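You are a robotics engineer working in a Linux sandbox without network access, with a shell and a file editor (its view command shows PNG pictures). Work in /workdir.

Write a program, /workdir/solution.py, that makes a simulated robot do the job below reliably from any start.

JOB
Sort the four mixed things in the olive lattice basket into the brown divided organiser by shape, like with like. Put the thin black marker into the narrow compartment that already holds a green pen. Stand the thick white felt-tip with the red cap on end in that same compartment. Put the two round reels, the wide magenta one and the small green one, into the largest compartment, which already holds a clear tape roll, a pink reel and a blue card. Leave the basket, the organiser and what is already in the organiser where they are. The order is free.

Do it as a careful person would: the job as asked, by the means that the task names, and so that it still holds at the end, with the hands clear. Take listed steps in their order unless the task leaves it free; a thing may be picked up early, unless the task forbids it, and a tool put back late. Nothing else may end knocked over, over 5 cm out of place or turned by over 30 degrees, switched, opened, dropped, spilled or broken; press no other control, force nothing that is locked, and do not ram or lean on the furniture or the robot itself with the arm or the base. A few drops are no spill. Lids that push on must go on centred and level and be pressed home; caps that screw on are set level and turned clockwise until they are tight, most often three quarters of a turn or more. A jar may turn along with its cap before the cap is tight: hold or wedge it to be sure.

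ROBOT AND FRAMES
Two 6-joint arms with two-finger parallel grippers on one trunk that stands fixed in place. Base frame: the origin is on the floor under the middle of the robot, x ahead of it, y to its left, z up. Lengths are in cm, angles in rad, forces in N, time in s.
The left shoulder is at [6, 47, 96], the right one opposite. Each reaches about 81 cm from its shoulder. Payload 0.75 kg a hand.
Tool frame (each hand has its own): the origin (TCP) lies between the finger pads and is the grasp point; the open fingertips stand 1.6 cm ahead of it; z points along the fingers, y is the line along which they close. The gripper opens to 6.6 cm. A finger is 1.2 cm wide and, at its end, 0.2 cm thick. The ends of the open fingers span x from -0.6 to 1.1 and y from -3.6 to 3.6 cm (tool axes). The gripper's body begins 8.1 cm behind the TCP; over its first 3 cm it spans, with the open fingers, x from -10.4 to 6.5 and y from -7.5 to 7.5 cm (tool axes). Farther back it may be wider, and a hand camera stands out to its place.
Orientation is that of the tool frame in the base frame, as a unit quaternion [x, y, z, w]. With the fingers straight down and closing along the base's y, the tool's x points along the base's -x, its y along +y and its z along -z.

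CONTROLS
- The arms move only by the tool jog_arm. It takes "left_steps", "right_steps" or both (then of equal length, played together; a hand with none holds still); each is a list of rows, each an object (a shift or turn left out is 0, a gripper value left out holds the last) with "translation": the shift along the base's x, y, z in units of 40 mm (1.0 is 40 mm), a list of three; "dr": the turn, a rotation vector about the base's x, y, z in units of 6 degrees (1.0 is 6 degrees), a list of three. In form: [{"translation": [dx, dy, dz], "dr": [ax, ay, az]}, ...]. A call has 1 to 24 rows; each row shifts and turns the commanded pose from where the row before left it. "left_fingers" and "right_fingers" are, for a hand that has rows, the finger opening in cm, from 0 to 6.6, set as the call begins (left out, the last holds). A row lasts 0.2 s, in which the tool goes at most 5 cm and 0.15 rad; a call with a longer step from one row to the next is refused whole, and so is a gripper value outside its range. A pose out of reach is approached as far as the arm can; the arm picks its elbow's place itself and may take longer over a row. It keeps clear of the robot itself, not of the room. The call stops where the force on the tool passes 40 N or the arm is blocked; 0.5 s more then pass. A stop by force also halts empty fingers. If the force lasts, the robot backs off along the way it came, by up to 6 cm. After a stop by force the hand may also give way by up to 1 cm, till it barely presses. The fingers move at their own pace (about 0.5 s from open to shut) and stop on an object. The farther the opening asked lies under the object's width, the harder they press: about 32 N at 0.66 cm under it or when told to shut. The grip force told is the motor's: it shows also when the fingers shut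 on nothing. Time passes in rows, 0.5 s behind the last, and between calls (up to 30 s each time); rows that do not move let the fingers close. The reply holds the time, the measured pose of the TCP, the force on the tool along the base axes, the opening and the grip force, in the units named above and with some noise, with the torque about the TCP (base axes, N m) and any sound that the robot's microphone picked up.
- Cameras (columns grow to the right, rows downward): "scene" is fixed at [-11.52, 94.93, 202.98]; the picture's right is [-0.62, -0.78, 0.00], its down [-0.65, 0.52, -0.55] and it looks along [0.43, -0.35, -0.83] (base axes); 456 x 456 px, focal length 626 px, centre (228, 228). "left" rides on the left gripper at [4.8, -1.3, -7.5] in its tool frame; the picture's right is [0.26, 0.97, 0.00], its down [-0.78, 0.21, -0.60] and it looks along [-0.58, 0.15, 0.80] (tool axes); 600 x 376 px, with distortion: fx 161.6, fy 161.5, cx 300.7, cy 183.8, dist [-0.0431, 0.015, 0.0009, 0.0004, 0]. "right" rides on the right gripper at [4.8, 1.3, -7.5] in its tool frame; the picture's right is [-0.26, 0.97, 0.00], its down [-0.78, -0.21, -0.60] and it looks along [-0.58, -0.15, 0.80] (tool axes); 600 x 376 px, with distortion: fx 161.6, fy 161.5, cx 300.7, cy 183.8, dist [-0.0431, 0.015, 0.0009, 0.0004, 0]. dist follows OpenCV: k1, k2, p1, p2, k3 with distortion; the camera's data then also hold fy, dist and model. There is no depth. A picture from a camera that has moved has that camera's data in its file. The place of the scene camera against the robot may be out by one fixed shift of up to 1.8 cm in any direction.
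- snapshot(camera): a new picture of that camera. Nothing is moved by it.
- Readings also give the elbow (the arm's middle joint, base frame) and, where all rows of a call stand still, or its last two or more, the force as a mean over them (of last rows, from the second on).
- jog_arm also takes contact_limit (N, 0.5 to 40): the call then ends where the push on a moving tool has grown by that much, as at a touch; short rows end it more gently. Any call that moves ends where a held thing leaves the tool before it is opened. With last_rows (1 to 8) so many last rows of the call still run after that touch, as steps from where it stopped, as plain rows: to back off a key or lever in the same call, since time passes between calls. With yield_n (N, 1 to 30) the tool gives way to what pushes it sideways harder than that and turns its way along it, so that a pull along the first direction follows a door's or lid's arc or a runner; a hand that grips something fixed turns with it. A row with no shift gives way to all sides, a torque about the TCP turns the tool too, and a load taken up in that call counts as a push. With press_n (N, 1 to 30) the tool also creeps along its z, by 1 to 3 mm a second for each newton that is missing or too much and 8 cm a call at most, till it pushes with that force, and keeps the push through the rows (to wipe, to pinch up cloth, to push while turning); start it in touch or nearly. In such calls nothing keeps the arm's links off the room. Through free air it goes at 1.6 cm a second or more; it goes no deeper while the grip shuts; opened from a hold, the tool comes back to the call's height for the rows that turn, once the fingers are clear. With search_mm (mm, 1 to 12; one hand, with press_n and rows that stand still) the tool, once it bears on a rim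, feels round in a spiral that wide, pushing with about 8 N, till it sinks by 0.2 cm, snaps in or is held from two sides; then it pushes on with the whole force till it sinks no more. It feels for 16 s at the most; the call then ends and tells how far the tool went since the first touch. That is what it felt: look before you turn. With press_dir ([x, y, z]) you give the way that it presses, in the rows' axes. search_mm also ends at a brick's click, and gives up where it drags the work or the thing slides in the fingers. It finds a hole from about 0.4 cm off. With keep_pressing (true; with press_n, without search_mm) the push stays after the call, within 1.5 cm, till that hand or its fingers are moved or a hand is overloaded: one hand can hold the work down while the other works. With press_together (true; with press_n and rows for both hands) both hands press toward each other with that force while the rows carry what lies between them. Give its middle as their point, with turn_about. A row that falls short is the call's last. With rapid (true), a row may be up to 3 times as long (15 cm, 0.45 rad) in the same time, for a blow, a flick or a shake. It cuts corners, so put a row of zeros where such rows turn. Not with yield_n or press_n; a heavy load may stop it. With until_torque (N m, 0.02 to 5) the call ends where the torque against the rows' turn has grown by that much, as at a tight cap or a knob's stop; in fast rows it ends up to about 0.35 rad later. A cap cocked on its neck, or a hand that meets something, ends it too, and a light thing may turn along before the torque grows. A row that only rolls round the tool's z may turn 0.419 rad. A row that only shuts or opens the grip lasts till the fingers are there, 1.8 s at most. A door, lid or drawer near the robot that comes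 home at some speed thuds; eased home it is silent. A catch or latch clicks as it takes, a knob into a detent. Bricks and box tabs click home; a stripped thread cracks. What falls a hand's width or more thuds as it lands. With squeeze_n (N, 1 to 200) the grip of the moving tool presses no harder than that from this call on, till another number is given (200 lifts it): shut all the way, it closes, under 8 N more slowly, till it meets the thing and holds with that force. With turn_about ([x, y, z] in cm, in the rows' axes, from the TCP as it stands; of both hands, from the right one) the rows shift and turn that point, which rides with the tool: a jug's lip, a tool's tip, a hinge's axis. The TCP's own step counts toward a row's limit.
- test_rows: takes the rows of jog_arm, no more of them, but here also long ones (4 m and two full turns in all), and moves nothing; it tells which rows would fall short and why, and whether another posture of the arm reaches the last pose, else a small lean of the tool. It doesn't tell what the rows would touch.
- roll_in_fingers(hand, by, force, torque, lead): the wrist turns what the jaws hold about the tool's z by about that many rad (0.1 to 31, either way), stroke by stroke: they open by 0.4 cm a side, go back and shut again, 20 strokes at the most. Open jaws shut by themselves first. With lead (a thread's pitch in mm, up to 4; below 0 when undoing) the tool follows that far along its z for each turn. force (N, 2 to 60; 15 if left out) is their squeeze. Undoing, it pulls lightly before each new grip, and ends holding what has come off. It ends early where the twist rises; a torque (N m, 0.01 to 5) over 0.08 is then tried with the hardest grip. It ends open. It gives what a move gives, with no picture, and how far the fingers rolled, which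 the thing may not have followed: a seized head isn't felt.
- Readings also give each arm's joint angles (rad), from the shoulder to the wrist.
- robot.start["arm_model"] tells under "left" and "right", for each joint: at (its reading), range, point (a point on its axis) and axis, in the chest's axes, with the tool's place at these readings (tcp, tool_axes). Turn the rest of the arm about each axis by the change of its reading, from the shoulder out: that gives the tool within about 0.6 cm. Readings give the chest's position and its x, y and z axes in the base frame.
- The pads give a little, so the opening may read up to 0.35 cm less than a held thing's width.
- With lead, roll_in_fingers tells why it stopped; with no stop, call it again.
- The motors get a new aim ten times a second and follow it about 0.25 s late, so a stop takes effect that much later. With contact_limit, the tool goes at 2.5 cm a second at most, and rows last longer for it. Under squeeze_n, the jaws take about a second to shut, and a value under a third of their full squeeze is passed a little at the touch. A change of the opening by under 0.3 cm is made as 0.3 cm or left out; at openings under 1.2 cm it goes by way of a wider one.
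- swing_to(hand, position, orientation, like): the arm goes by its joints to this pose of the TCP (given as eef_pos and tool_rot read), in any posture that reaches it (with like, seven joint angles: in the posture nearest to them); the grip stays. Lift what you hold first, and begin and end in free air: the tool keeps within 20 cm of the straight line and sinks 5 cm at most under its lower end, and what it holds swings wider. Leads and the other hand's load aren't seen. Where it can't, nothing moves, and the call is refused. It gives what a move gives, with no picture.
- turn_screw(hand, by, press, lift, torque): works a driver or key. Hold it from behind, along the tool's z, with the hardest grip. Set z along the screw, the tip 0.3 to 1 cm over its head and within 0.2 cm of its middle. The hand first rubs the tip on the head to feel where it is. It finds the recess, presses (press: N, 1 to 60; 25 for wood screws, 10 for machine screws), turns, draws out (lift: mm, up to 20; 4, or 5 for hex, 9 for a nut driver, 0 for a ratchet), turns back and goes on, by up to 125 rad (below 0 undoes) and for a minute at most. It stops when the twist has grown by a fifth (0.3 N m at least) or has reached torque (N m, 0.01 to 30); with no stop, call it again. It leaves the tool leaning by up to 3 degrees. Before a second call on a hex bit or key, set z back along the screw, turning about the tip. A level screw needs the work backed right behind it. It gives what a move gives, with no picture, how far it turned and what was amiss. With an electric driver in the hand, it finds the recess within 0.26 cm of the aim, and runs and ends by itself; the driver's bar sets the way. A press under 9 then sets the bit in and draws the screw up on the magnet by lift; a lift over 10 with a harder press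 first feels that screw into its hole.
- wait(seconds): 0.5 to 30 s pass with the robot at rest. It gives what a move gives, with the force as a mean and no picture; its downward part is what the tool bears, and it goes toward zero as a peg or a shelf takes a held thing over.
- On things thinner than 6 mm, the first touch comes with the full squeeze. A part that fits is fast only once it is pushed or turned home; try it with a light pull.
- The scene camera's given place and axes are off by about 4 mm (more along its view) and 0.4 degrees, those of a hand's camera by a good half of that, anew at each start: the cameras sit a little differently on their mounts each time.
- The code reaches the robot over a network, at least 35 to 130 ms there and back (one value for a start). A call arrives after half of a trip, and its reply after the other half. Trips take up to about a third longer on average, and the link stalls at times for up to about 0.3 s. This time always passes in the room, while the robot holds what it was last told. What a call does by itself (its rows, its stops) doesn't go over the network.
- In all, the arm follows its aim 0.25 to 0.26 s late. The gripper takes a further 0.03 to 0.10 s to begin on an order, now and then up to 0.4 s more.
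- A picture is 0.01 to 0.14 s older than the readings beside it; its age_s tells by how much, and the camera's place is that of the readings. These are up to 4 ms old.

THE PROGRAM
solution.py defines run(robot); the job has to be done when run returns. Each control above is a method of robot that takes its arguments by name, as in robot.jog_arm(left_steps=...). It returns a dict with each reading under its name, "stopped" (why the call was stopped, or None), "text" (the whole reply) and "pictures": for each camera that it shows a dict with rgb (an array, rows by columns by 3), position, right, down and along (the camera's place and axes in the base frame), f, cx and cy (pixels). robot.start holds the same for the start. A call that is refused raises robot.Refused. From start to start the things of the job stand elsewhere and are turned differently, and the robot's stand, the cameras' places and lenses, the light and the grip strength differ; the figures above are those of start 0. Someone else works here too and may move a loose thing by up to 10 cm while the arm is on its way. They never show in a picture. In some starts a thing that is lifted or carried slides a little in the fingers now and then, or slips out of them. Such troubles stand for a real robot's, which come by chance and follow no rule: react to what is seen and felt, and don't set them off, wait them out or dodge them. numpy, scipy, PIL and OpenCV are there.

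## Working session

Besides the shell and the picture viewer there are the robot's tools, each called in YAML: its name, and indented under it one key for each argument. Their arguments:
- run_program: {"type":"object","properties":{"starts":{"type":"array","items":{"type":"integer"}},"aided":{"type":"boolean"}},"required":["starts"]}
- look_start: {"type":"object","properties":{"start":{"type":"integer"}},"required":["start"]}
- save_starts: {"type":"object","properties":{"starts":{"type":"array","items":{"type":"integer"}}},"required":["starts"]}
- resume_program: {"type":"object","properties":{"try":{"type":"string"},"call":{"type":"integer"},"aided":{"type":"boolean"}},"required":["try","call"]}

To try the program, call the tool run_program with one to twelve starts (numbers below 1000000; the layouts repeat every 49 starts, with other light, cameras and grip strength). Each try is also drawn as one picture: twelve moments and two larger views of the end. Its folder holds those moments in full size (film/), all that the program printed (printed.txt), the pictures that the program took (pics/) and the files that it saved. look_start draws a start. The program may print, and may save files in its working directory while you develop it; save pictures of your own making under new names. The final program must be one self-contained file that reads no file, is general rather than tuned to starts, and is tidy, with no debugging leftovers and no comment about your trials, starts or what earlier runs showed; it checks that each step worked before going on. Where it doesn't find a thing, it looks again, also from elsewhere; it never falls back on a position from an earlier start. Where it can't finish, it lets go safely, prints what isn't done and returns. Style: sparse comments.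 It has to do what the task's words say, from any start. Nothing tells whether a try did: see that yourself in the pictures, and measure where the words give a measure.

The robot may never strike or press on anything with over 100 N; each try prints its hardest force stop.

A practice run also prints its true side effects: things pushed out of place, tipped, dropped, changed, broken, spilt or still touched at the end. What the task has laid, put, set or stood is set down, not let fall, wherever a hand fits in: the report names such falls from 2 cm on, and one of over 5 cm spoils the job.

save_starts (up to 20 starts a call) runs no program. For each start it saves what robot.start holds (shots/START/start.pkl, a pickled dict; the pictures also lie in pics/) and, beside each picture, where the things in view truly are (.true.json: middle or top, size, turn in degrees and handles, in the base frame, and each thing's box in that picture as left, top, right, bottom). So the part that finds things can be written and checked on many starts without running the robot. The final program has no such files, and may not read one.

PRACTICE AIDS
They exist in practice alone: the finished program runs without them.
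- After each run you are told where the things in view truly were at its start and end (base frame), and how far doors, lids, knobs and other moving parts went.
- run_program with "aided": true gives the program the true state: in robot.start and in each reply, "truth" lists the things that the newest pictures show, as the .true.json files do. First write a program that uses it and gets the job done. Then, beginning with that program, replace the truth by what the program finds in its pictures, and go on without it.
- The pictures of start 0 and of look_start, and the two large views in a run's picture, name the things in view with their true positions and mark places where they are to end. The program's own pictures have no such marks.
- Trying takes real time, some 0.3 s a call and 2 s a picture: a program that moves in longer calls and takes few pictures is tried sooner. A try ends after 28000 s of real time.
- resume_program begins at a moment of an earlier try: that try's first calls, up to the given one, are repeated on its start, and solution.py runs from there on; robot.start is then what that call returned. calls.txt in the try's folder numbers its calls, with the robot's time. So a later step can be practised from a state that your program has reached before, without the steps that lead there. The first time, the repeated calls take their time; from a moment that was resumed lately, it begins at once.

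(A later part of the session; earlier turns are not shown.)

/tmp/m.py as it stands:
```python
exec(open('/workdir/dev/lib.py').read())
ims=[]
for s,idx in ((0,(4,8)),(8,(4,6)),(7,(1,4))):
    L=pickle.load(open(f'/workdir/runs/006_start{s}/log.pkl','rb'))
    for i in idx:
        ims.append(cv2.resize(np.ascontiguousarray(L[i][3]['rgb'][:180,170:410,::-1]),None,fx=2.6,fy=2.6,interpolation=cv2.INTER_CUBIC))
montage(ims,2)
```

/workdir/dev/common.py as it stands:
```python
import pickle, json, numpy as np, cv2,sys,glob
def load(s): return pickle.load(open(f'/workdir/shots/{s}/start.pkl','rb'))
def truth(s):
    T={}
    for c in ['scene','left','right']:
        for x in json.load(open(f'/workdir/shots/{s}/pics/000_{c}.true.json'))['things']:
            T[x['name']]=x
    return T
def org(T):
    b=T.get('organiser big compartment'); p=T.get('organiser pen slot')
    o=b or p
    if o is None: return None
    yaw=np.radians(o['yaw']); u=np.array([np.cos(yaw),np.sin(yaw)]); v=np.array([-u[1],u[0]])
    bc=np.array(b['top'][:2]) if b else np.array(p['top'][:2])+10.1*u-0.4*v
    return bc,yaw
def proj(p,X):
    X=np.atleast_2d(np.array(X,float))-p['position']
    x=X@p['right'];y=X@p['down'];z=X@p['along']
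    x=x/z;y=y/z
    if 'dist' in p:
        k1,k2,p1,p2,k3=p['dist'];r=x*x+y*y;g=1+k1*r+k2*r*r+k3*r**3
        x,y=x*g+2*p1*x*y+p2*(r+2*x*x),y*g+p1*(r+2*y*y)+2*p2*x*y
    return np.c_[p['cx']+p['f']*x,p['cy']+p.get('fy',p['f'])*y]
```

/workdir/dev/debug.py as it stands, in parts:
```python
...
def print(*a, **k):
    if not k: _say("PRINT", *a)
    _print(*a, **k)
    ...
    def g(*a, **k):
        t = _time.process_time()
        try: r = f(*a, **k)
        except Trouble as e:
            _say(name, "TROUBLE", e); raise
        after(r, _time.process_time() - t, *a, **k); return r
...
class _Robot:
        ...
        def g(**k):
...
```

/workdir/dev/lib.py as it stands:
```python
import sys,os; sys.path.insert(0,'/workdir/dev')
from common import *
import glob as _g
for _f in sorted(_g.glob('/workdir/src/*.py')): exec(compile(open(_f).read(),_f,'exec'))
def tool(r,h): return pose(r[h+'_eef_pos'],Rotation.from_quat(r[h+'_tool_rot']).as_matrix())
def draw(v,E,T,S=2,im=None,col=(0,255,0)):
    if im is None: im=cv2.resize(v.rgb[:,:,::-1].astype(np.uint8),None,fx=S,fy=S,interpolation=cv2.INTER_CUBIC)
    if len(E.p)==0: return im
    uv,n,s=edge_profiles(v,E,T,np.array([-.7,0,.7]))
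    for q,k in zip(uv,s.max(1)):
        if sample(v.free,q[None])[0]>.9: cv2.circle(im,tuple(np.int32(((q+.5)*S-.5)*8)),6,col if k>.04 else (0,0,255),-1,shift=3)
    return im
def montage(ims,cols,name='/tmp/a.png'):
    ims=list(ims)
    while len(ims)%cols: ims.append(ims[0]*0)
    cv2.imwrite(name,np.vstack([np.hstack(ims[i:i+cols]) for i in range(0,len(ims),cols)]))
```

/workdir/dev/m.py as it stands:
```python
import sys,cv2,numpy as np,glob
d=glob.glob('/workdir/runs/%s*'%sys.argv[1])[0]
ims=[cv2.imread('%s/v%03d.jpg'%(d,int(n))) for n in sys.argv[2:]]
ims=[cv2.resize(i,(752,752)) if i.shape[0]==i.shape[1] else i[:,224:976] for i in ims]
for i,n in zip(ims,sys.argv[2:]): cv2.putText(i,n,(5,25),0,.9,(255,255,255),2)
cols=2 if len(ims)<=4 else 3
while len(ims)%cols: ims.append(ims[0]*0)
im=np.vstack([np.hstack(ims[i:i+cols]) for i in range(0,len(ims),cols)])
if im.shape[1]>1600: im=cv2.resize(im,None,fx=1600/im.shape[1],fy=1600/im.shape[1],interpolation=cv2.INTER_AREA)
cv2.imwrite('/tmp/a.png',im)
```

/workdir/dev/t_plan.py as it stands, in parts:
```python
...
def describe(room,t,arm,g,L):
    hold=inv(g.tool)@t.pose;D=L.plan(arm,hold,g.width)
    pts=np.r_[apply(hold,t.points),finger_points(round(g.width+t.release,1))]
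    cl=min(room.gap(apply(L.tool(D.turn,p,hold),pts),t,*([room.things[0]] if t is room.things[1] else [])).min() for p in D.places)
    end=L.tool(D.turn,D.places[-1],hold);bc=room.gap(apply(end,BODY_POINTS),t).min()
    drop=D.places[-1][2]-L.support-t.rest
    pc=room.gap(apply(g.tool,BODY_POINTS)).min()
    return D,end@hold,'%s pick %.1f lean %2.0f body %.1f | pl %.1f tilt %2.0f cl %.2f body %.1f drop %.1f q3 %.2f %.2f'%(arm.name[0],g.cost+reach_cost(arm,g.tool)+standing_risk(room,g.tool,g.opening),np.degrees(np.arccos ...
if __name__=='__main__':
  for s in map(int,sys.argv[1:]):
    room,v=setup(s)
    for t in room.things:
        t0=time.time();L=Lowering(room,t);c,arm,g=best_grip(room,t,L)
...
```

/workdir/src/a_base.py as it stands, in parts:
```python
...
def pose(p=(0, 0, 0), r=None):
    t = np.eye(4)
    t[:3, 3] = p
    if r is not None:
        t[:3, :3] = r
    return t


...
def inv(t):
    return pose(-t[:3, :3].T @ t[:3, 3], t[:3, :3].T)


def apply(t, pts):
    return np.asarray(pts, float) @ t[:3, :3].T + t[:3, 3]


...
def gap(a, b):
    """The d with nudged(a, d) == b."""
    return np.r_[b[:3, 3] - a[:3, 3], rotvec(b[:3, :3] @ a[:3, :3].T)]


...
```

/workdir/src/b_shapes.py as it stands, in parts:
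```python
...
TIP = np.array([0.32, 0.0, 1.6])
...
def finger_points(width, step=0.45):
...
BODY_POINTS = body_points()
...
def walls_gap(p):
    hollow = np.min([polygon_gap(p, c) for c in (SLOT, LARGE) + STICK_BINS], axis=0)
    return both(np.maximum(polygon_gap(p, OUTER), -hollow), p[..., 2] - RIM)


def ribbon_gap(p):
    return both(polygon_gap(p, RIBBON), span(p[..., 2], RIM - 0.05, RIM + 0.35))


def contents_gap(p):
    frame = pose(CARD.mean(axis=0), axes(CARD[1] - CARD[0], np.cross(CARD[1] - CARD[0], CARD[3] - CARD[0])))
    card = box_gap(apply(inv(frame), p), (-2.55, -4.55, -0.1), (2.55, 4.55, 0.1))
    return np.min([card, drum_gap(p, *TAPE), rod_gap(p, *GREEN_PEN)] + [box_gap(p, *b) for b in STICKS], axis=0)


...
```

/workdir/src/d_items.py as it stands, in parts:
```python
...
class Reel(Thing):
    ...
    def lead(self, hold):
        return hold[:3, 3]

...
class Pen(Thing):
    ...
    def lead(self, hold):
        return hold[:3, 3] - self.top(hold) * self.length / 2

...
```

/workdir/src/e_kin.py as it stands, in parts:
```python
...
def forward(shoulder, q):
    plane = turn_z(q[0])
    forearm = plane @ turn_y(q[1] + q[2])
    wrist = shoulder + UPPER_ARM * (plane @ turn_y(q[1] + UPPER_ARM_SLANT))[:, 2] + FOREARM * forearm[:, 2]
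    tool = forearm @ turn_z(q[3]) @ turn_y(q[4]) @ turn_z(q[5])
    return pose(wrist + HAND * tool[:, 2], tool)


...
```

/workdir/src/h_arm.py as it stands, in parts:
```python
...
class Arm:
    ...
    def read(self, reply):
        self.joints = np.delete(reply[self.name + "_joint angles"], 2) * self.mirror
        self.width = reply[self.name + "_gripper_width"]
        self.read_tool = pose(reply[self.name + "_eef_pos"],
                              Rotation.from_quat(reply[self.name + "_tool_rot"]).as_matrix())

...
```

```bash
cd /workdir && python - <<'E'
import re
s=open('dev/t_plan.py').read()
s=s.replace("    pc=room.gap(apply(g.tool,BODY_POINTS)).min()\n","""    pc=room.gap(apply(g.tool,BODY_POINTS)).min()
    def parts(P):
        q=np.concatenate([apply(pose(p,D.turn)@pose(-t.lead(hold)),P) for p in D.places])
        return '%.2f/%.2f/%.2f'%(ribbon_gap(q).min(),contents_gap(q).min(),walls_gap(q).min())
    cl='own %s fing %s'%(parts(apply(hold,t.points)),parts(finger_points(round(g.width+t.release,1))))
""").replace("cl %.2f body","%s body")
open('dev/t_plan.py','w').write(s)
E
(python dev/t_plan.py 0 1 4 5 > /tmp/p1.txt &  python dev/t_plan.py 23 28 9 16 > /tmp/p2.txt; wait); cat /tmp/p1.txt /tmp/p2.txt | grep -v direct
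```

```text
0 mag l pick 1.2 lean 14 body 4.2 | pl 3.4 tilt  0 own 0.37/0.31/0.41 fing 0.17/0.14/0.56 body 2.4 drop 1.3 q3 1.84 0.92 [-1.45 -0.7 ] 11s
0 gre l pick 0.1 lean  0 body 5.1 | pl 0.9 tilt 11 own 1.03/1.93/1.90 fing 0.61/0.57/0.53 body 2.7 drop 0.9 q3 1.94 0.93 [-1.75 -0.7 ] 3s
0 red l pick 0.0 lean 22 body 2.1 | pl 4.1 tilt 63 own 0.93/0.21/0.18 fing 3.00/1.53/0.96 body 4.6 drop 0.2 q3 1.52 1.93 [-10.8   -1.75] 2s
0 bla l pick 0.3 lean 22 body 2.6 | pl 1.0 tilt 56 own 0.79/0.36/0.51 fing 0.70/1.56/0.30 body 4.0 drop 0.1 q3 1.48 1.91 [-10.8    0.95] 1s
1 mag r pick 1.3 lean  0 body 5.1 | pl 2.0 tilt 11 own 0.35/0.32/0.41 fing 0.26/0.36/0.32 body 3.0 drop 1.2 q3 1.26 1.44 [-1.6 -0.7] 13s
1 gre r pick 0.3 lean 14 body 4.7 | pl 0.4 tilt 11 own 1.16/1.90/1.76 fing 0.52/0.46/0.55 body 2.7 drop 0.9 q3 1.32 1.54 [-1.6  -0.55] 5s
1 red r pick 0.2 lean 30 body 1.3 | pl 4.0 tilt 54 own 0.97/0.16/0.17 fing 3.04/1.41/0.97 body 5.3 drop 0.2 q3 1.10 1.77 [-10.8   -1.75] 1s
1 bla r pick 2.2 lean 30 body 2.0 | pl 0.9 tilt 48 own 0.79/0.46/0.39 fing 0.74/1.61/0.49 body 4.2 drop 0.1 q3 0.84 1.65 [-10.95   0.8 ] 1s
4 mag l pick 1.3 lean  0 body 5.1 | pl 2.0 tilt 11 own 0.35/0.32/0.41 fing 0.26/0.36/0.32 body 3.0 drop 1.2 q3 1.92 1.32 [-1.6 -0.7] 13s
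4 gre l pick 0.1 lean  0 body 5.1 | pl 0.4 tilt 11 own 1.04/1.92/1.90 fing 0.61/0.57/0.53 body 2.7 drop 0.9 q3 1.95 1.43 [-1.75 -0.7 ] 4s
4 red l pick 0.1 lean 22 body 2.1 | pl 3.9 tilt 61 own 0.97/0.16/0.17 fing 2.53/1.33/0.98 body 2.5 drop 0.2 q3 1.52 1.86 [-10.8   -1.75] 2s
4 bla l pick 0.5 lean 22 body 2.6 | pl 0.9 tilt 56 own 0.79/0.36/0.51 fing 0.70/1.56/0.30 body 2.3 drop 0.1 q3 1.48 2.03 [-10.8    0.95] 1s
5 mag l pick 1.3 lean  0 body 4.2 | pl 2.8 tilt 11 own 0.33/0.31/0.26 fing 0.27/0.27/0.62 body 2.6 drop 1.2 q3 1.92 1.51 [-1.9  -0.85] 13s
5 gre l pick 0.1 lean  0 body 5.1 | pl 0.5 tilt  0 own 0.94/1.57/2.34 fing 0.79/0.49/0.60 body 3.3 drop 1.0 q3 1.96 1.39 [-2.35 -0.25] 4s
5 red l pick 0.1 lean 30 body 1.3 | pl 4.7 tilt 51 own 0.92/0.23/0.15 fing 2.56/1.01/1.04 body 1.7 drop 0.2 q3 1.46 1.04 [-10.8   -1.75] 4s
5 bla l pick 0.7 lean 22 body 2.6 | pl 1.6 tilt 58 own 1.03/0.52/0.50 fing 0.93/1.73/0.39 body 1.0 drop 0.6 q3 1.48 1.13 [-10.8   0.8] 1s
23 mag l pick 1.2 lean 14 body 3.7 | pl 9.0 tilt 34 own 0.42/0.37/0.83 fing 0.25/0.81/0.33 body 1.3 drop 3.4 q3 1.55 0.60 [-1.6 -0.1] 4s
23 gre l pick 0.3 lean 14 body 4.7 | pl 9.1 tilt 34 own 1.89/0.57/1.58 fing 0.34/0.40/0.31 body 3.1 drop 1.5 q3 1.68 0.47 [-1.15  0.95] 2s
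23 red l pick 0.6 lean 15 body 2.8 | pl 4.6 tilt 73 own 0.94/0.23/0.16 fing 3.60/1.18/0.78 body 3.5 drop 0.2 q3 0.91 1.25 [-10.8   -1.75] 2s
23 bla l pick 0.3 lean 22 body 2.5 | pl 1.2 tilt 57 own 0.78/0.31/0.53 fing 0.77/1.30/0.29 body 3.2 drop 0.1 q3 1.28 1.07 [-10.8   0.8] 1s
28 mag l pick 1.2 lean 14 body 3.7 | pl 6.5 tilt 34 own 0.35/0.29/0.87 fing 0.29/0.92/1.00 body 1.5 drop 3.2 q3 1.59 0.78 [-1.6 -0.1] 8s
28 gre l pick 0.3 lean 14 body 4.7 | pl 2.5 tilt 34 own 1.90/0.59/1.57 fing 0.34/0.40/0.31 body 3.1 drop 1.5 q3 1.70 0.92 [-1.15  0.95] 2s
28 red l pick 0.4 lean 15 body 2.8 | pl 4.5 tilt 73 own 0.94/0.23/0.16 fing 3.60/1.18/0.78 body 1.5 drop 0.2 q3 0.98 1.55 [-10.8   -1.75] 2s
28 bla l pick 0.8 lean 22 body 2.5 | pl 1.0 tilt 57 own 0.78/0.31/0.53 fing 0.77/1.30/0.29 body 2.9 drop 0.1 q3 1.40 1.40 [-10.8   0.8] 1s
9 mag l pick 1.3 lean  0 body 5.5 | pl 2.0 tilt 11 own 0.39/0.30/0.42 fing 0.26/0.36/0.32 body 3.0 drop 1.2 q3 1.75 1.23 [-1.6 -0.7] 11s
9 gre l pick 0.1 lean  0 body 5.1 | pl 0.5 tilt 11 own 1.03/1.92/1.90 fing 0.61/0.57/0.53 body 2.7 drop 0.9 q3 1.96 1.25 [-1.75 -0.7 ] 4s
9 red l pick 0.1 lean 30 body 1.3 | pl 4.0 tilt 67 own 1.00/0.20/0.18 fing 2.49/1.00/1.02 body 3.7 drop 0.2 q3 1.46 1.60 [-10.8   -1.75] 1s
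9 bla l pick 0.4 lean 22 body 2.6 | pl 1.8 tilt 60 own 1.03/0.51/0.61 fing 1.16/2.23/0.38 body 1.2 drop 0.6 q3 1.26 1.03 [-10.65   0.8 ] 1s
16 mag r pick 1.2 lean 14 body 4.2 | pl 2.3 tilt 11 own 0.41/0.23/0.54 fing 0.18/0.23/0.32 body 2.2 drop 1.0 q3 1.39 1.54 [-2.05 -0.55] 13s
16 gre r pick 0.3 lean  0 body 5.1 | pl 0.5 tilt  0 own 0.96/1.56/2.32 fing 0.79/0.49/0.60 body 3.3 drop 1.0 q3 1.01 1.53 [-2.35 -0.25] 4s
16 red r pick 0.2 lean 30 body 1.3 | pl 5.2 tilt 66 own 0.81/0.14/0.15 fing 2.19/1.14/0.98 body 1.8 drop 0.2 q3 1.24 1.01 [-10.8   -1.75] 2s
16 bla r pick 0.8 lean 22 body 2.5 | pl 1.8 tilt 58 own 1.03/0.52/0.50 fing 0.93/1.73/0.39 body 1.0 drop 0.6 q3 0.95 1.30 [-10.8   0.8] 1s
```

```bash
cd /workdir && for d in runs/015_* runs/016_*; do echo $d; grep -E "LET GO|PLAN" $d/debug.txt | grep -B1 "LET GO" | grep -v "^--" | cut -c1-150 | awk '/PLAN/{p=$5" tilt "$7" end "$(NF-2)$(NF-1)$NF} /LET GO/{print "   ",p,"|",$0; p=""}' | grep end; done; awk '$1>=185 && $1<=250' runs/016_start2/debug.txt | grep -E "held|reach|PLAN" | cut -c1-200 | tail -14
```

```text
runs/015_start1
    1.8 tilt 11 end [-2.3,-0.7,2.7]] |    91 c51 LET GO [-3.68  0.7   3.88] ['0.31/0.11']
    0.4 tilt 11 end [-2.0,-0.9,4.1]] |   176 c106 LET GO [-1.88 -0.66  3.91] 
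    4.0 tilt 54 end [-10.8,-1.8,0.9]] |   277 c172 LET GO [-10.6   -3.46   8.23] 
    0.4 tilt 56 end [-10.8,0.6,0.9]] |   387 c244 LET GO [-10.56  -1.36   8.01] 
runs/015_start10
    3.3 tilt 11 end [-1.6,-0.7,2.6]] |    95 c56 LET GO [-2.89  0.63  3.53] ['0.26/0.23']
    0.7 tilt 11 end [-1.4,-0.6,4.1]] |   176 c107 LET GO [-1.51 -0.63  3.89] 
    3.9 tilt 66 end [-10.8,-1.8,0.9]] |   271 c163 LET GO [-10.76  -3.22   8.46] 
    1.1 tilt 65 end [-10.8,0.8,1.3]] |   346 c209 LET GO [-10.64  -0.63   7.66] 
runs/015_start2
runs/015_start7
    1.7 tilt 11 end [-2.5,-0.7,2.6]] |    97 c56 LET GO [-4.03  0.66  3.84] ['0.29/0.07']
    0.4 tilt 0 end [-2.3,-0.3,4.3]] |   188 c113 LET GO [-2.46 -0.37  3.92] 
    4.0 tilt 61 end [-10.8,-1.8,0.9]] |   277 c176 LET GO [-10.7   -3.48   8.17] 
    1.0 tilt 53 end [-11.0,0.8,0.9]] |   363 c232 LET GO [-9.7  -0.57  6.94] 
runs/016_start2
    4.0 tilt 23 end [-1.4,-0.6,2.8]] |   156 c78 LET GO [-1.03 -2.11  4.34] ['0.20/0.09']
    8.6 tilt 34 end [-1.9,-1.2,6.1]] |   231 c125 LET GO [-2.38 -1.45  5.57] 
    4.0 tilt 53 end [-10.8,-1.8,0.9]] |   430 c230 LET GO [-10.56  -3.6    8.31] 
    0.5 tilt 35 end [-10.6,0.6,0.9]] |   631 c318 LET GO [-10.76  -0.1    6.65] 
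runs/016_start20
    2.4 tilt 11 end [-1.4,-0.7,2.5]] |   168 c88 LET GO [-3.06  0.52  3.85] ['0.15/0.03']
    0.6 tilt 11 end [-1.4,-0.6,4.5]] |   321 c170 LET GO [-1.34 -0.61  3.74] 
    4.2 tilt 69 end [-10.8,-1.8,0.9]] |   416 c240 LET GO [-11.11  -2.8    8.48] 
runs/016_start23
    8.8 tilt 34 end [-1.6,0.0,4.8]] |    96 c57 LET GO [-3.    1.43  5.65] ['0.14/0.07']
    8.2 tilt 34 end [-1.1,1.1,4.7]] |   186 c117 LET GO [-0.97  1.49  4.51] 
    4.6 tilt 72 end [-10.8,-1.8,0.9]] |   287 c183 LET GO [-10.56  -3.23   8.15] 
    1.3 tilt 57 end [-10.8,0.8,0.9]] |   388 c250 LET GO [-9.55 -0.16  6.92] 
runs/016_start42
    2.6 tilt 11 end [-2.0,-0.9,2.7]] |   197 c109 LET GO [-3.4   0.49  4.17] ['0.31/0.10']
    4.4 tilt 34 end [-2.2,-0.3,4.7]] |   409 c263 LET GO [ 14.39 -14.05   1.29] 
    4.6 tilt 34 end [-2.5,-0.1,4.3]] |   528 c346 LET GO [ 14.96 -14.11   1.38] 
    4.7 tilt 34 end [-2.6,-0.1,4.7]] |   655 c443 LET GO [-2.96 -0.08  4.85] 
    4.3 tilt 54 end [-10.8,-1.8,0.9]] |   818 c533 LET GO [-10.61  -3.39   8.04] 
    0.4 tilt 35 end [-10.8,0.8,0.9]] |  1019 c623 LET GO [-11.01  -0.64   7.14] 
  209 c107    held True 1.00 ['1.00/0.05', '1.00/0.14'] was [0.   0.01 1.26] [ 0.26 -0.   -0.97] now [-0.02  0.05  1.23] [ 0.25  0.01 -0.97] w 3.08 err [-0.13  0.28 -0.36] tilt 20.4/22
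  214 c111    reach z 88.1 left [ 0.02  0.1  -0.02] rot 0.8 n 4 lag [-1 12 15  3 -6  3] F 6 q3 0.68
  217 c113    reach z 85.8 left [-0.01  0.09  0.03] rot 0.3 n 2 lag [  0   7   9   1 -10   5] F 8 q3 0.69
  217 c114    held True 1.00 ['1.00/0.03', '1.00/0.22'] was [-0.02  0.05  1.23] [ 0.25  0.01 -0.97] now [-0.02  0.06  1.2 ] [ 0.25  0.01 -0.97] w 3.08 err [-0.23 -0.04  0.05] tilt 20.8/22
  220 c116    reach z 85.8 left [ 0.07  0.01 -0.02] rot 0.1 n 2 lag [ 2  9 12  8  0 -1] F 34 q3 0.68
  221 c117    reach z 84.9 left [-0.07 -0.03 -0.07] rot 0.8 n 1 lag [ 2  9  8  9 -1 -2] F 11 q3 0.71
  224 c119    reach z 84.0 left [0.05 0.04 0.09] rot 0.3 n 2 lag [-1 14  7  3  7 -1] F 36 q3 0.64
  224 c120    held True 1.00 ['1.00/0.03', '1.00/0.11'] was [-0.02  0.06  1.2 ] [ 0.25  0.01 -0.97] now [-0.    0.04  1.22] [ 0.25  0.01 -0.97] w 3.08 err [-0.16 -0.03 -0.11] tilt 20.5/22
  224 c120    reach z 84.0 left [-0.1  -0.01 -0.01] rot 0.5 n 0 lag [ 1 11 12 -1  2  6] F 36 q3 0.65
  229 c124    reach z 83.1 left [-0.16  0.03  0.36] rot 2.2 n 4 lag [  2  14   7   6 -10   3] F 26 q3 0.69
  234 c127    reach z 84.0 left [ 0.33 -0.18  0.25] rot 1.3 n 2 lag [ 3 47  5  0  5 -1] F 13 q3 0.64
  236 c129    reach z 84.9 left [-0.05  0.11 -0.22] rot 1.3 n 2 lag [ 0 45 21  3 -8 -4] F 9 q3 0.60
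  238 c130    reach z 85.8 left [ 0.09  0.1  -0.17] rot 1.9 n 1 lag [ 0 45 17  0 -2  3] F 11 q3 0.57
  239 c131    reach z 88.0 left [-0.07  0.1   0.26] rot 0.2 n 1 lag [  2  63 -16   4  16  -2] F 39 q3 0.61
```

```bash
cd /workdir && python dev/m.py 016_start42 27 28 29 30
```

```text
(no output)
```

View /tmp/a.png

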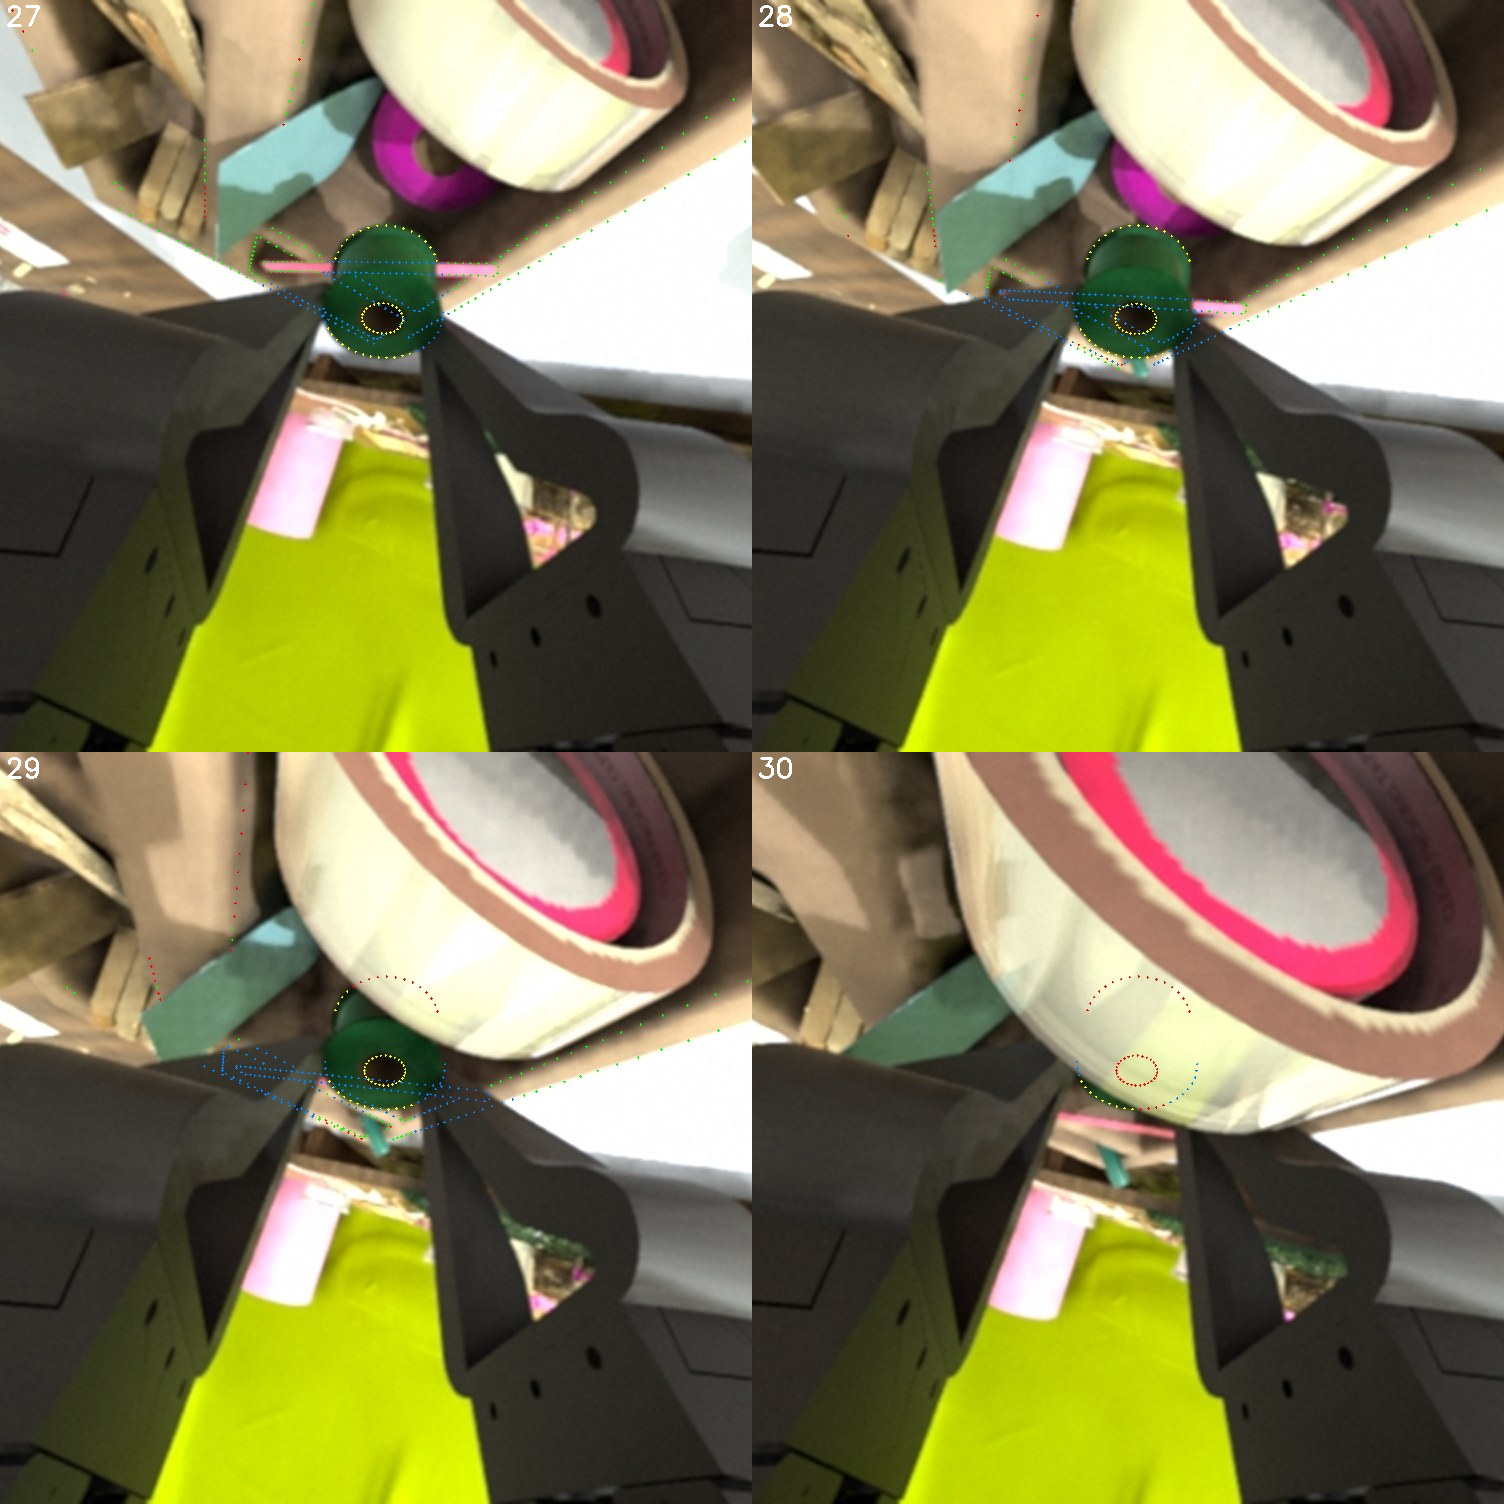

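```bash
cd /workdir && awk '$1>=280 && $1<=336' runs/016_start20/debug.txt | grep -E "held|reach|PLAN|TRAVEL|MOVED|LET|fingers|track org" | cut -c1-190; echo; awk '$1>=590' runs/016_start2/debug.txt | grep -E "reach|PLAN|TRAVEL|MOVED|LET|fingers|track org" | cut -c1-170 | tail -22
```

```text
  280 c140    fingers 0.00 -> 3.08
  282 c141    reach z 85.3 left [-0.01  0.06  0.58] rot 0.5 n 1 lag [ 0 57  5  2  0 -4] F 9 q3 0.90
  282 c142    held True 0.99 ['0.99/0.06', '0.95/0.30'] was [0.2  0.   1.03] [ 0.25 -0.   -0.97] now [ 0.24 -0.02  0.99] [ 0.25  0.   -0.97] w 3.08 err [-0.09 -0.02  0.06] tilt 0.5/0
  282 c142 PLAN cost 0.6 tilt 11 z [ 0.2  -0.   -0.98] [[-1.7, -0.3, 10.8], [-1.7, -0.3, 8.6], [-1.7, -0.3, 6.8], [-1.4, -0.6, 4.5]]
  293 c144 TRAVEL right [ 41.53 -14.71  87.75] z [-0.1  -0.17 -0.98] q [ 0.79  0.66  1.2  -0.14  1.44 -1.04] left [-0.32 -0.22 -0.49]
  293 c145    held True 1.00 ['1.00/0.06', '1.00/0.34'] was [ 0.24 -0.02  0.99] [ 0.25  0.   -0.97] now [ 0.27 -0.03  0.93] [ 0.24  0.   -0.97] w 3.08 err [-0.35  0.26  0.06] tilt 9.4/9
  293 c145    track organiser True [0.92] [ 40.86 -16.74  76.  ]  off [-2.38 -0.23 -0.01  4.93  1.3  -1.11] 0.2s
  296 c148    reach z 87.7 left [-0.04  0.   -0.12] rot 0.7 n 3 lag [ 0 49 -9  0  4 -7] F 24 q3 1.22
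  300 c151    reach z 85.4 left [-0.06  0.08  0.02] rot 0.6 n 3 lag [-4 14  0 -1  3 -3] F 22 q3 1.22
  300 c152    held True 1.00 ['1.00/0.04', '1.00/0.10'] was [ 0.27 -0.03  0.93] [ 0.24  0.   -0.97] now [ 0.31 -0.02  0.92] [ 0.25  0.01 -0.97] w 3.08 err [-0.05 -0.14 -0.05] tilt 9.9/9
  300 c152    track organiser True [0.88, 0.88] [ 40.87 -16.73  76.  ]  off [-2.48 -0.22  0.03  5.05  1.22 -1.21] 0.5s
  300 c152    reach z 85.4 left [0.05 0.09 0.05] rot 0.5 n 0 lag [-1 12  2  0  1 -2] F 22 q3 1.23
  304 c154    reach z 84.5 left [-0.07  0.02 -0.12] rot 0.3 n 2 lag [-5 16 -4 -1  7 -3] F 21 q3 1.24
  308 c158    reach z 83.6 left [0.17 0.03 0.2 ] rot 1.0 n 4 lag [-2 17 12 -1 -6 -1] F 18 q3 1.28
  308 c159    held True 1.00 ['1.00/0.09', '1.00/0.18'] was [ 0.31 -0.02  0.92] [ 0.25  0.01 -0.97] now [ 0.31 -0.03  0.82] [ 0.24  0.01 -0.97] w 3.08 err [-0.04 -0.14  0.05] tilt 9.1/9
  308 c159    track organiser True [0.89, 0.91] [ 40.88 -16.72  76.  ]  off [-2.51 -0.43  0.35  5.02  1.09 -1.26] 0.4s
  310 c160    reach z 83.5 left [ 0.    0.06 -0.01] rot 1.4 n 1 lag [ 0 17  8 -1  6  1] F 15 q3 1.28
  314 c164    reach z 82.6 left [ 0.   -0.12 -0.08] rot 0.3 n 4 lag [  1  14 -12  -1   8  -4] F 8 q3 1.24
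  317 c166    reach z 81.7 left [-0.03  0.03  0.12] rot 0.3 n 2 lag [ 1 16  3 -1  4 -4] F 19 q3 1.28
  317 c167    held True 0.98 ['0.98/0.07', '1.00/0.24'] was [ 0.31 -0.03  0.82] [ 0.24  0.01 -0.97] now [ 0.32 -0.    0.76] [ 0.23  0.01 -0.97] w 3.08 err [-0.09 -0.21  0.12] tilt 8.8/9
  317 c167    track organiser True [0.89, 0.91] [ 40.88 -16.7   76.  ]  off [-2.5  -0.5   0.47  4.91  1.01 -1.23] 0.4s
  317 c167    reach z 81.7 left [0.13 0.04 0.04] rot 0.3 n 0 lag [ 4 14  7 -1  3  0] F 19 q3 1.28
  320 c169    reach z 81.2 left [ 0.05 -0.11 -0.01] rot 0.6 n 2 lag [-1 16  3 -5  1 -1] F 14 q3 1.29
  321 c170    fingers 3.93 -> 3.88
  321 c170 LET GO [-1.34 -0.61  3.74] 
  322 c171    reach z 81.7 left [ 0.12 -0.05  0.16] rot 0.5 n 1 lag [ 4 16  9 -7 -6  1] F 18 q3 1.28
  324 c172    reach z 82.6 left [ 0.09  0.01 -0.01] rot 0.5 n 1 lag [ 5 16  9 -6 -3  3] F 19 q3 1.25
  325 c173    reach z 83.5 left [-0.04 -0.03 -0.03] rot 1.3 n 1 lag [ 4 18  4 -6  0  6] F 20 q3 1.21
  326 c174    reach z 84.4 left [ 0.07 -0.12  0.15] rot 2.0 n 1 lag [-2 18  8  0 -6 -1] F 20 q3 1.19
  327 c175    reach z 85.3 left [0.09 0.03 0.15] rot 3.0 n 1 lag [-2 18 13  1 -9 -6] F 18 q3 1.16
  329 c176    reach z 87.5 left [-0.06 -0.02 -0.26] rot 0.2 n 1 lag [ -2  51 -10   0   6  -4] F 24 q3 1.19
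  332 c177 TRAVEL right [ 43.4  -12.38  95.  ] z [ 0.  0. -1.] q [ 0.79  0.57  1.1  -0.08  1.44  0.02] left [-0.14  0.   -0.21]
  334 c178    fingers 6.60 -> 6.58
  334 c179    MOVED organiser big compartment [-0.3  0.   0. ]
  334 c179    MOVED green pen [-0.2 -0.1 -0.1]
  334 c179    MOVED pink ribbon [-0.4  0.1  0. ]
  334 c179    MOVED blue card sheet [-0.4  0.   0. ]
  334 c179    track organiser True [0.97] [ 40.9 -16.7  76. ]  off [-2.56 -0.6   0.41  4.84  0.6  -1.01] 0.2s

  597 c289    reach z 90.0 left [ 0.1  -0.03 -0.  ] rot 0.7 n 1 lag [  2   9 -11   3   9 -10] F 6 q3 1.35
  602 c293    reach z 89.1 left [0.05 0.05 0.06] rot 1.2 n 4 lag [-3 12  4  4  0 -6] F 14 q3 1.38
  602 c294    track organiser True [0.91] [47.46 -6.96 76.  ]  off [ 1.47 -0.53  0.44 -3.26 -0.54  0.03] 0.2s
  607 c298    reach z 89.1 left [ 0.01 -0.03  0.01] rot 1.2 n 4 lag [-3 14  3  7 -4  1] F 5 q3 1.38
  612 c302    reach z 88.2 left [0.14 0.07 0.05] rot 1.3 n 4 lag [-2 14  7  4 -1 -6] F 12 q3 1.41
  613 c303    reach z 87.3 left [ 0.05  0.08 -0.11] rot 0.4 n 1 lag [ -3   4   7   5  -3 -12] F 19 q3 1.40
  613 c304    track organiser True [0.89, 0.89] [47.46 -6.95 76.  ]  off [ 1.36 -0.49  0.44 -3.1  -0.55  0.01] 0.3s
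  615 c305    reach z 87.3 left [-0.08 -0.07  0.06] rot 0.6 n 1 lag [ 0  8  3  5  5 -9] F 9 q3 1.39
  618 c308    reach z 86.4 left [-0.08  0.01 -0.1 ] rot 0.4 n 3 lag [-2 10  6  5 -1 -2] F 13 q3 1.42
  622 c311    reach z 85.5 left [ 0.03 -0.06  0.01] rot 1.7 n 3 lag [-1 10  5  3 -3 -7] F 14 q3 1.45
  624 c313    reach z 84.6 left [0.01 0.02 0.06] rot 0.4 n 2 lag [ 2  9  4  3 -1 -8] F 17 q3 1.39
  629 c317    reach z 84.1 left [-0.17  0.31 -0.07] rot 1.0 n 4 lag [ -8   9  -8 -24  -4   0] F 12 q3 1.41
  631 c318    fingers 2.12 -> 2.15
  631 c318 LET GO [-10.76  -0.1    6.65] 
  634 c320    reach z 87.5 left [ 0.24 -0.16  0.04] rot 0.7 n 2 lag [ 2 47  5  9  7 -5] F 7 q3 1.42
  643 c322 TRAVEL right [ 47.43 -12.98  95.  ] z [ 0.08  0.06 -1.  ] q [0.67 0.61 1.05 0.04 1.4  0.  ] left [-0.11  0.13  0.07]
  645 c323    fingers 6.60 -> 6.59
  645 c324    MOVED organiser big compartment [-0.2  0.2  0. ]
  645 c324    MOVED green pen [-0.5  0.1  0. ]
  645 c324    MOVED pink ribbon [-0.3  0.2  0. ]
  645 c324    MOVED blue card sheet [-0.4  0.1 -0.1]
  645 c324    track organiser True [0.96] [47.46 -6.95 76.  ]  off [ 1.38 -0.39  0.34 -3.39 -0.92 -0.67] 0.2s
```

```bash
cd /workdir && cat > dev/t_clear.py <<'E'
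# t_clear.py RUN STATECALL c0 c1 width : clearances of hand parts to the organiser per logged call
exec(open('/workdir/dev/lib.py').read())
import pickle,glob
np.set_printoptions(precision=2,suppress=True,linewidth=170)
d=glob.glob('/workdir/runs/%s*'%sys.argv[1])[0];s=pickle.load(open(d+'/state_c%s.pkl'%sys.argv[2],'rb'));w=float(sys.argv[5])
O=s['poses'][0]
for l in open(d+'/forces.txt'):
    a=l.split()
    if int(sys.argv[3])<=int(a[0])<=int(sys.argv[4]):
        side=1 if a[1]=='left' else -1;m=np.array([-side,1,1,-side,1,-side]);sh=np.array([6,47*side,96.])
        q=np.delete(np.array(a[2:9],float),2)*m;T=inv(O)@forward(sh,q+s['arms'][side<0]['offset'])
        out=[]
        for P in (finger_points(w,0.2),BODY_POINTS):
            p=apply(T,P)
            for f in (ribbon_gap,contents_gap,walls_gap):
                g=f(p);out.append('%.2f'%g.min()+(str(p[g.argmin()].round(1)) if g.min()<.7 else ''))
        print(a[0],apply(T,TIP),'y',T[:3,1],*out,'lag',(1000*(q-np.array(a[-6:],float))).astype(int))
E
ls runs/016_start20/*.pkl | tr '\n' ' ' | sed 's/runs.016_start20.//g'; echo; python dev/t_clear.py 016_start20 169 164 177 3.9; python dev/t_clear.py 016_start23 54 50 60 2.8
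```

```text
state_c120.pkl state_c122.pkl state_c142.pkl state_c169.pkl state_c176.pkl state_c179.pkl state_c195.pkl state_c239.pkl state_c242.pkl state_c246.pkl state_c31.pkl state_c36.pkl state_c51.pkl state_c8.pkl state_c85.pkl state_c95.pkl state_c98.pkl 
164 [-1.63 -0.45  5.2 ] y [ 0.69 -0.71  0.14] 0.96 1.13 1.11 5.73 4.08 6.16 lag [  1  14 -12  -1   8  -4]
165 [-1.21 -0.39  4.12] y [ 0.69 -0.71  0.14] 0.75 0.48[ 1.5 -2.1  8.4] 0.66[-0.4 -3.6  6.8] 4.66 2.96 5.24 lag [ 1 14 -7 -1  7 -4]
166 [-1.37 -0.35  4.1 ] y [ 0.69 -0.71  0.13] 0.68[-6.1  1.   7.3] 0.54[-4.   4.4  9.5] 0.68[-0.6 -3.7  7. ] 4.70 3.01 5.25 lag [ 1 16  3 -1  4 -4]
168 [-1.23 -0.4   3.51] y [ 0.7  -0.71  0.13] 0.47[-6.3  1.   7.2] 0.32[ 1.6 -2.2  8.1] 0.35[-0.5 -3.9  6.8] 4.16 2.45 4.74 lag [ 1 16 -3 -4  0 -4]
169 [-1.36 -0.65  3.7 ] y [ 0.7  -0.71  0.13] 0.33[-6.2  0.7  7.1] 0.52[ 1.4 -2.4  8.1] 0.24[-0.6 -4.1  6.8] 4.35 2.64 4.93 lag [-1 16  3 -5  1 -1]
170 [-1.34 -0.61  3.74] y [ 0.7  -0.71  0.13] 0.37[-6.2  0.8  7.1] 0.51[ 1.4 -2.3  8.2] 0.28[-0.6 -4.   6.8] 4.38 2.67 4.95 lag [-1 16  2 -7  3 -1]
171 [-1.42 -0.53  3.98] y [ 0.7  -0.7   0.13] 0.47[-6.1  0.8  7.2] 0.63[ 1.3 -2.2  8.2] 0.46[-0.6 -3.9  6.9] 4.61 2.93 5.15 lag [ 4 16  9 -7 -6  1]
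172 [-1.53 -0.47  5.06] y [ 0.69 -0.71  0.15] 0.95 1.03 1.04 5.53 3.88 5.99 lag [ 5 16  9 -6 -3  3]
173 [-1.63 -0.23  5.97] y [ 0.68 -0.71  0.16] 1.46 1.32 1.70 6.33 4.71 6.75 lag [ 4 18  4 -6  0  6]
174 [-1.65 -0.37  6.7 ] y [ 0.69 -0.7   0.17] 1.68 1.50 1.96 6.92 5.32 7.31 lag [-2 18  8  0 -6 -1]
175 [-1.52 -0.31  7.59] y [ 0.68 -0.71  0.19] 2.23 1.56 2.45 7.63 6.06 8.02 lag [-2 18 13  1 -9 -6]
176 [-1.64 -0.21 10.26] y [ 0.69 -0.71  0.14] 3.85 2.72 4.39 10.81 9.01 11.22 lag [ -2  51 -10   0   6  -4]
177 [-4.75  0.05 17.62] y [-0.3  -0.95  0.01] 10.67 8.70 11.11 19.35 17.31 19.66 lag [ 0 47 14 -2  0 -3]
50 [-3.28  1.44  5.47] y [-0.71  0.7   0.  ] 0.48[-7.   1.7  7.3] 0.95 0.51[-6.7  1.7  7. ] 5.58 2.06 2.75 lag [ -3  23 -11  -4  11   3]
51 [-3.2   1.28  5.47] y [-0.71  0.7   0.  ] 0.44[-7.   1.5  7.3] 1.09 0.55[-6.7  1.6  7. ] 5.61 2.13 2.75 lag [ 1 23  0 -2  5 -1]
52 [-3.3   1.29  5.42] y [-0.71  0.71  0.  ] 0.39[-7.   1.5  7.3] 1.08 0.47[-6.7  1.6  7. ] 5.63 2.13 2.75 lag [-3 23  6 -4  2  1]
53 [-3.11  1.37  5.83] y [-0.71  0.71  0.  ] 0.80 1.09 0.88 5.77 2.31 3.08 lag [-3 23  3 -6  2  5]
54 [-2.93  1.47  4.8 ] y [-0.7   0.71 -0.01] 0.11[-7.4  1.5  7.1] 0.69[-3.8  2.9  5.1] 0.15[-6.9  1.7  6.7] 4.94 1.33 1.81 lag [ -3  25 -15  -6  14   8]
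55 [-2.82  1.5   4.76] y [-0.7   0.71 -0.  ] 0.10[-7.2  1.5  7. ] 0.65[-3.7  2.9  5. ] 0.16[-6.9  1.6  6.7] 4.83 1.23 1.69 lag [ -5  25 -10   3   2   1]
56 [-2.92  1.42  5.63] y [-0.71  0.7  -0.01] 0.71 0.97 0.80 5.49 1.99 2.73 lag [-5 23 13 -2 -8 -2]
58 [-3.08  1.71  6.42] y [-0.71  0.7   0.01] 1.38 0.94 1.32 6.00 2.63 3.60 lag [-5 23  9  1 -2 -7]
59 [-3.12  2.1   7.52] y [-0.71  0.7   0.01] 2.34 0.87 1.54 6.74 3.54 4.67 lag [-4 21 14  5 -7 -6]
60 [-3.23  2.19  8.79] y [-0.71  0.7   0.01] 3.25 1.13 2.44 7.86 4.88 6.05 lag [-3 19  4  0  3  0]
```

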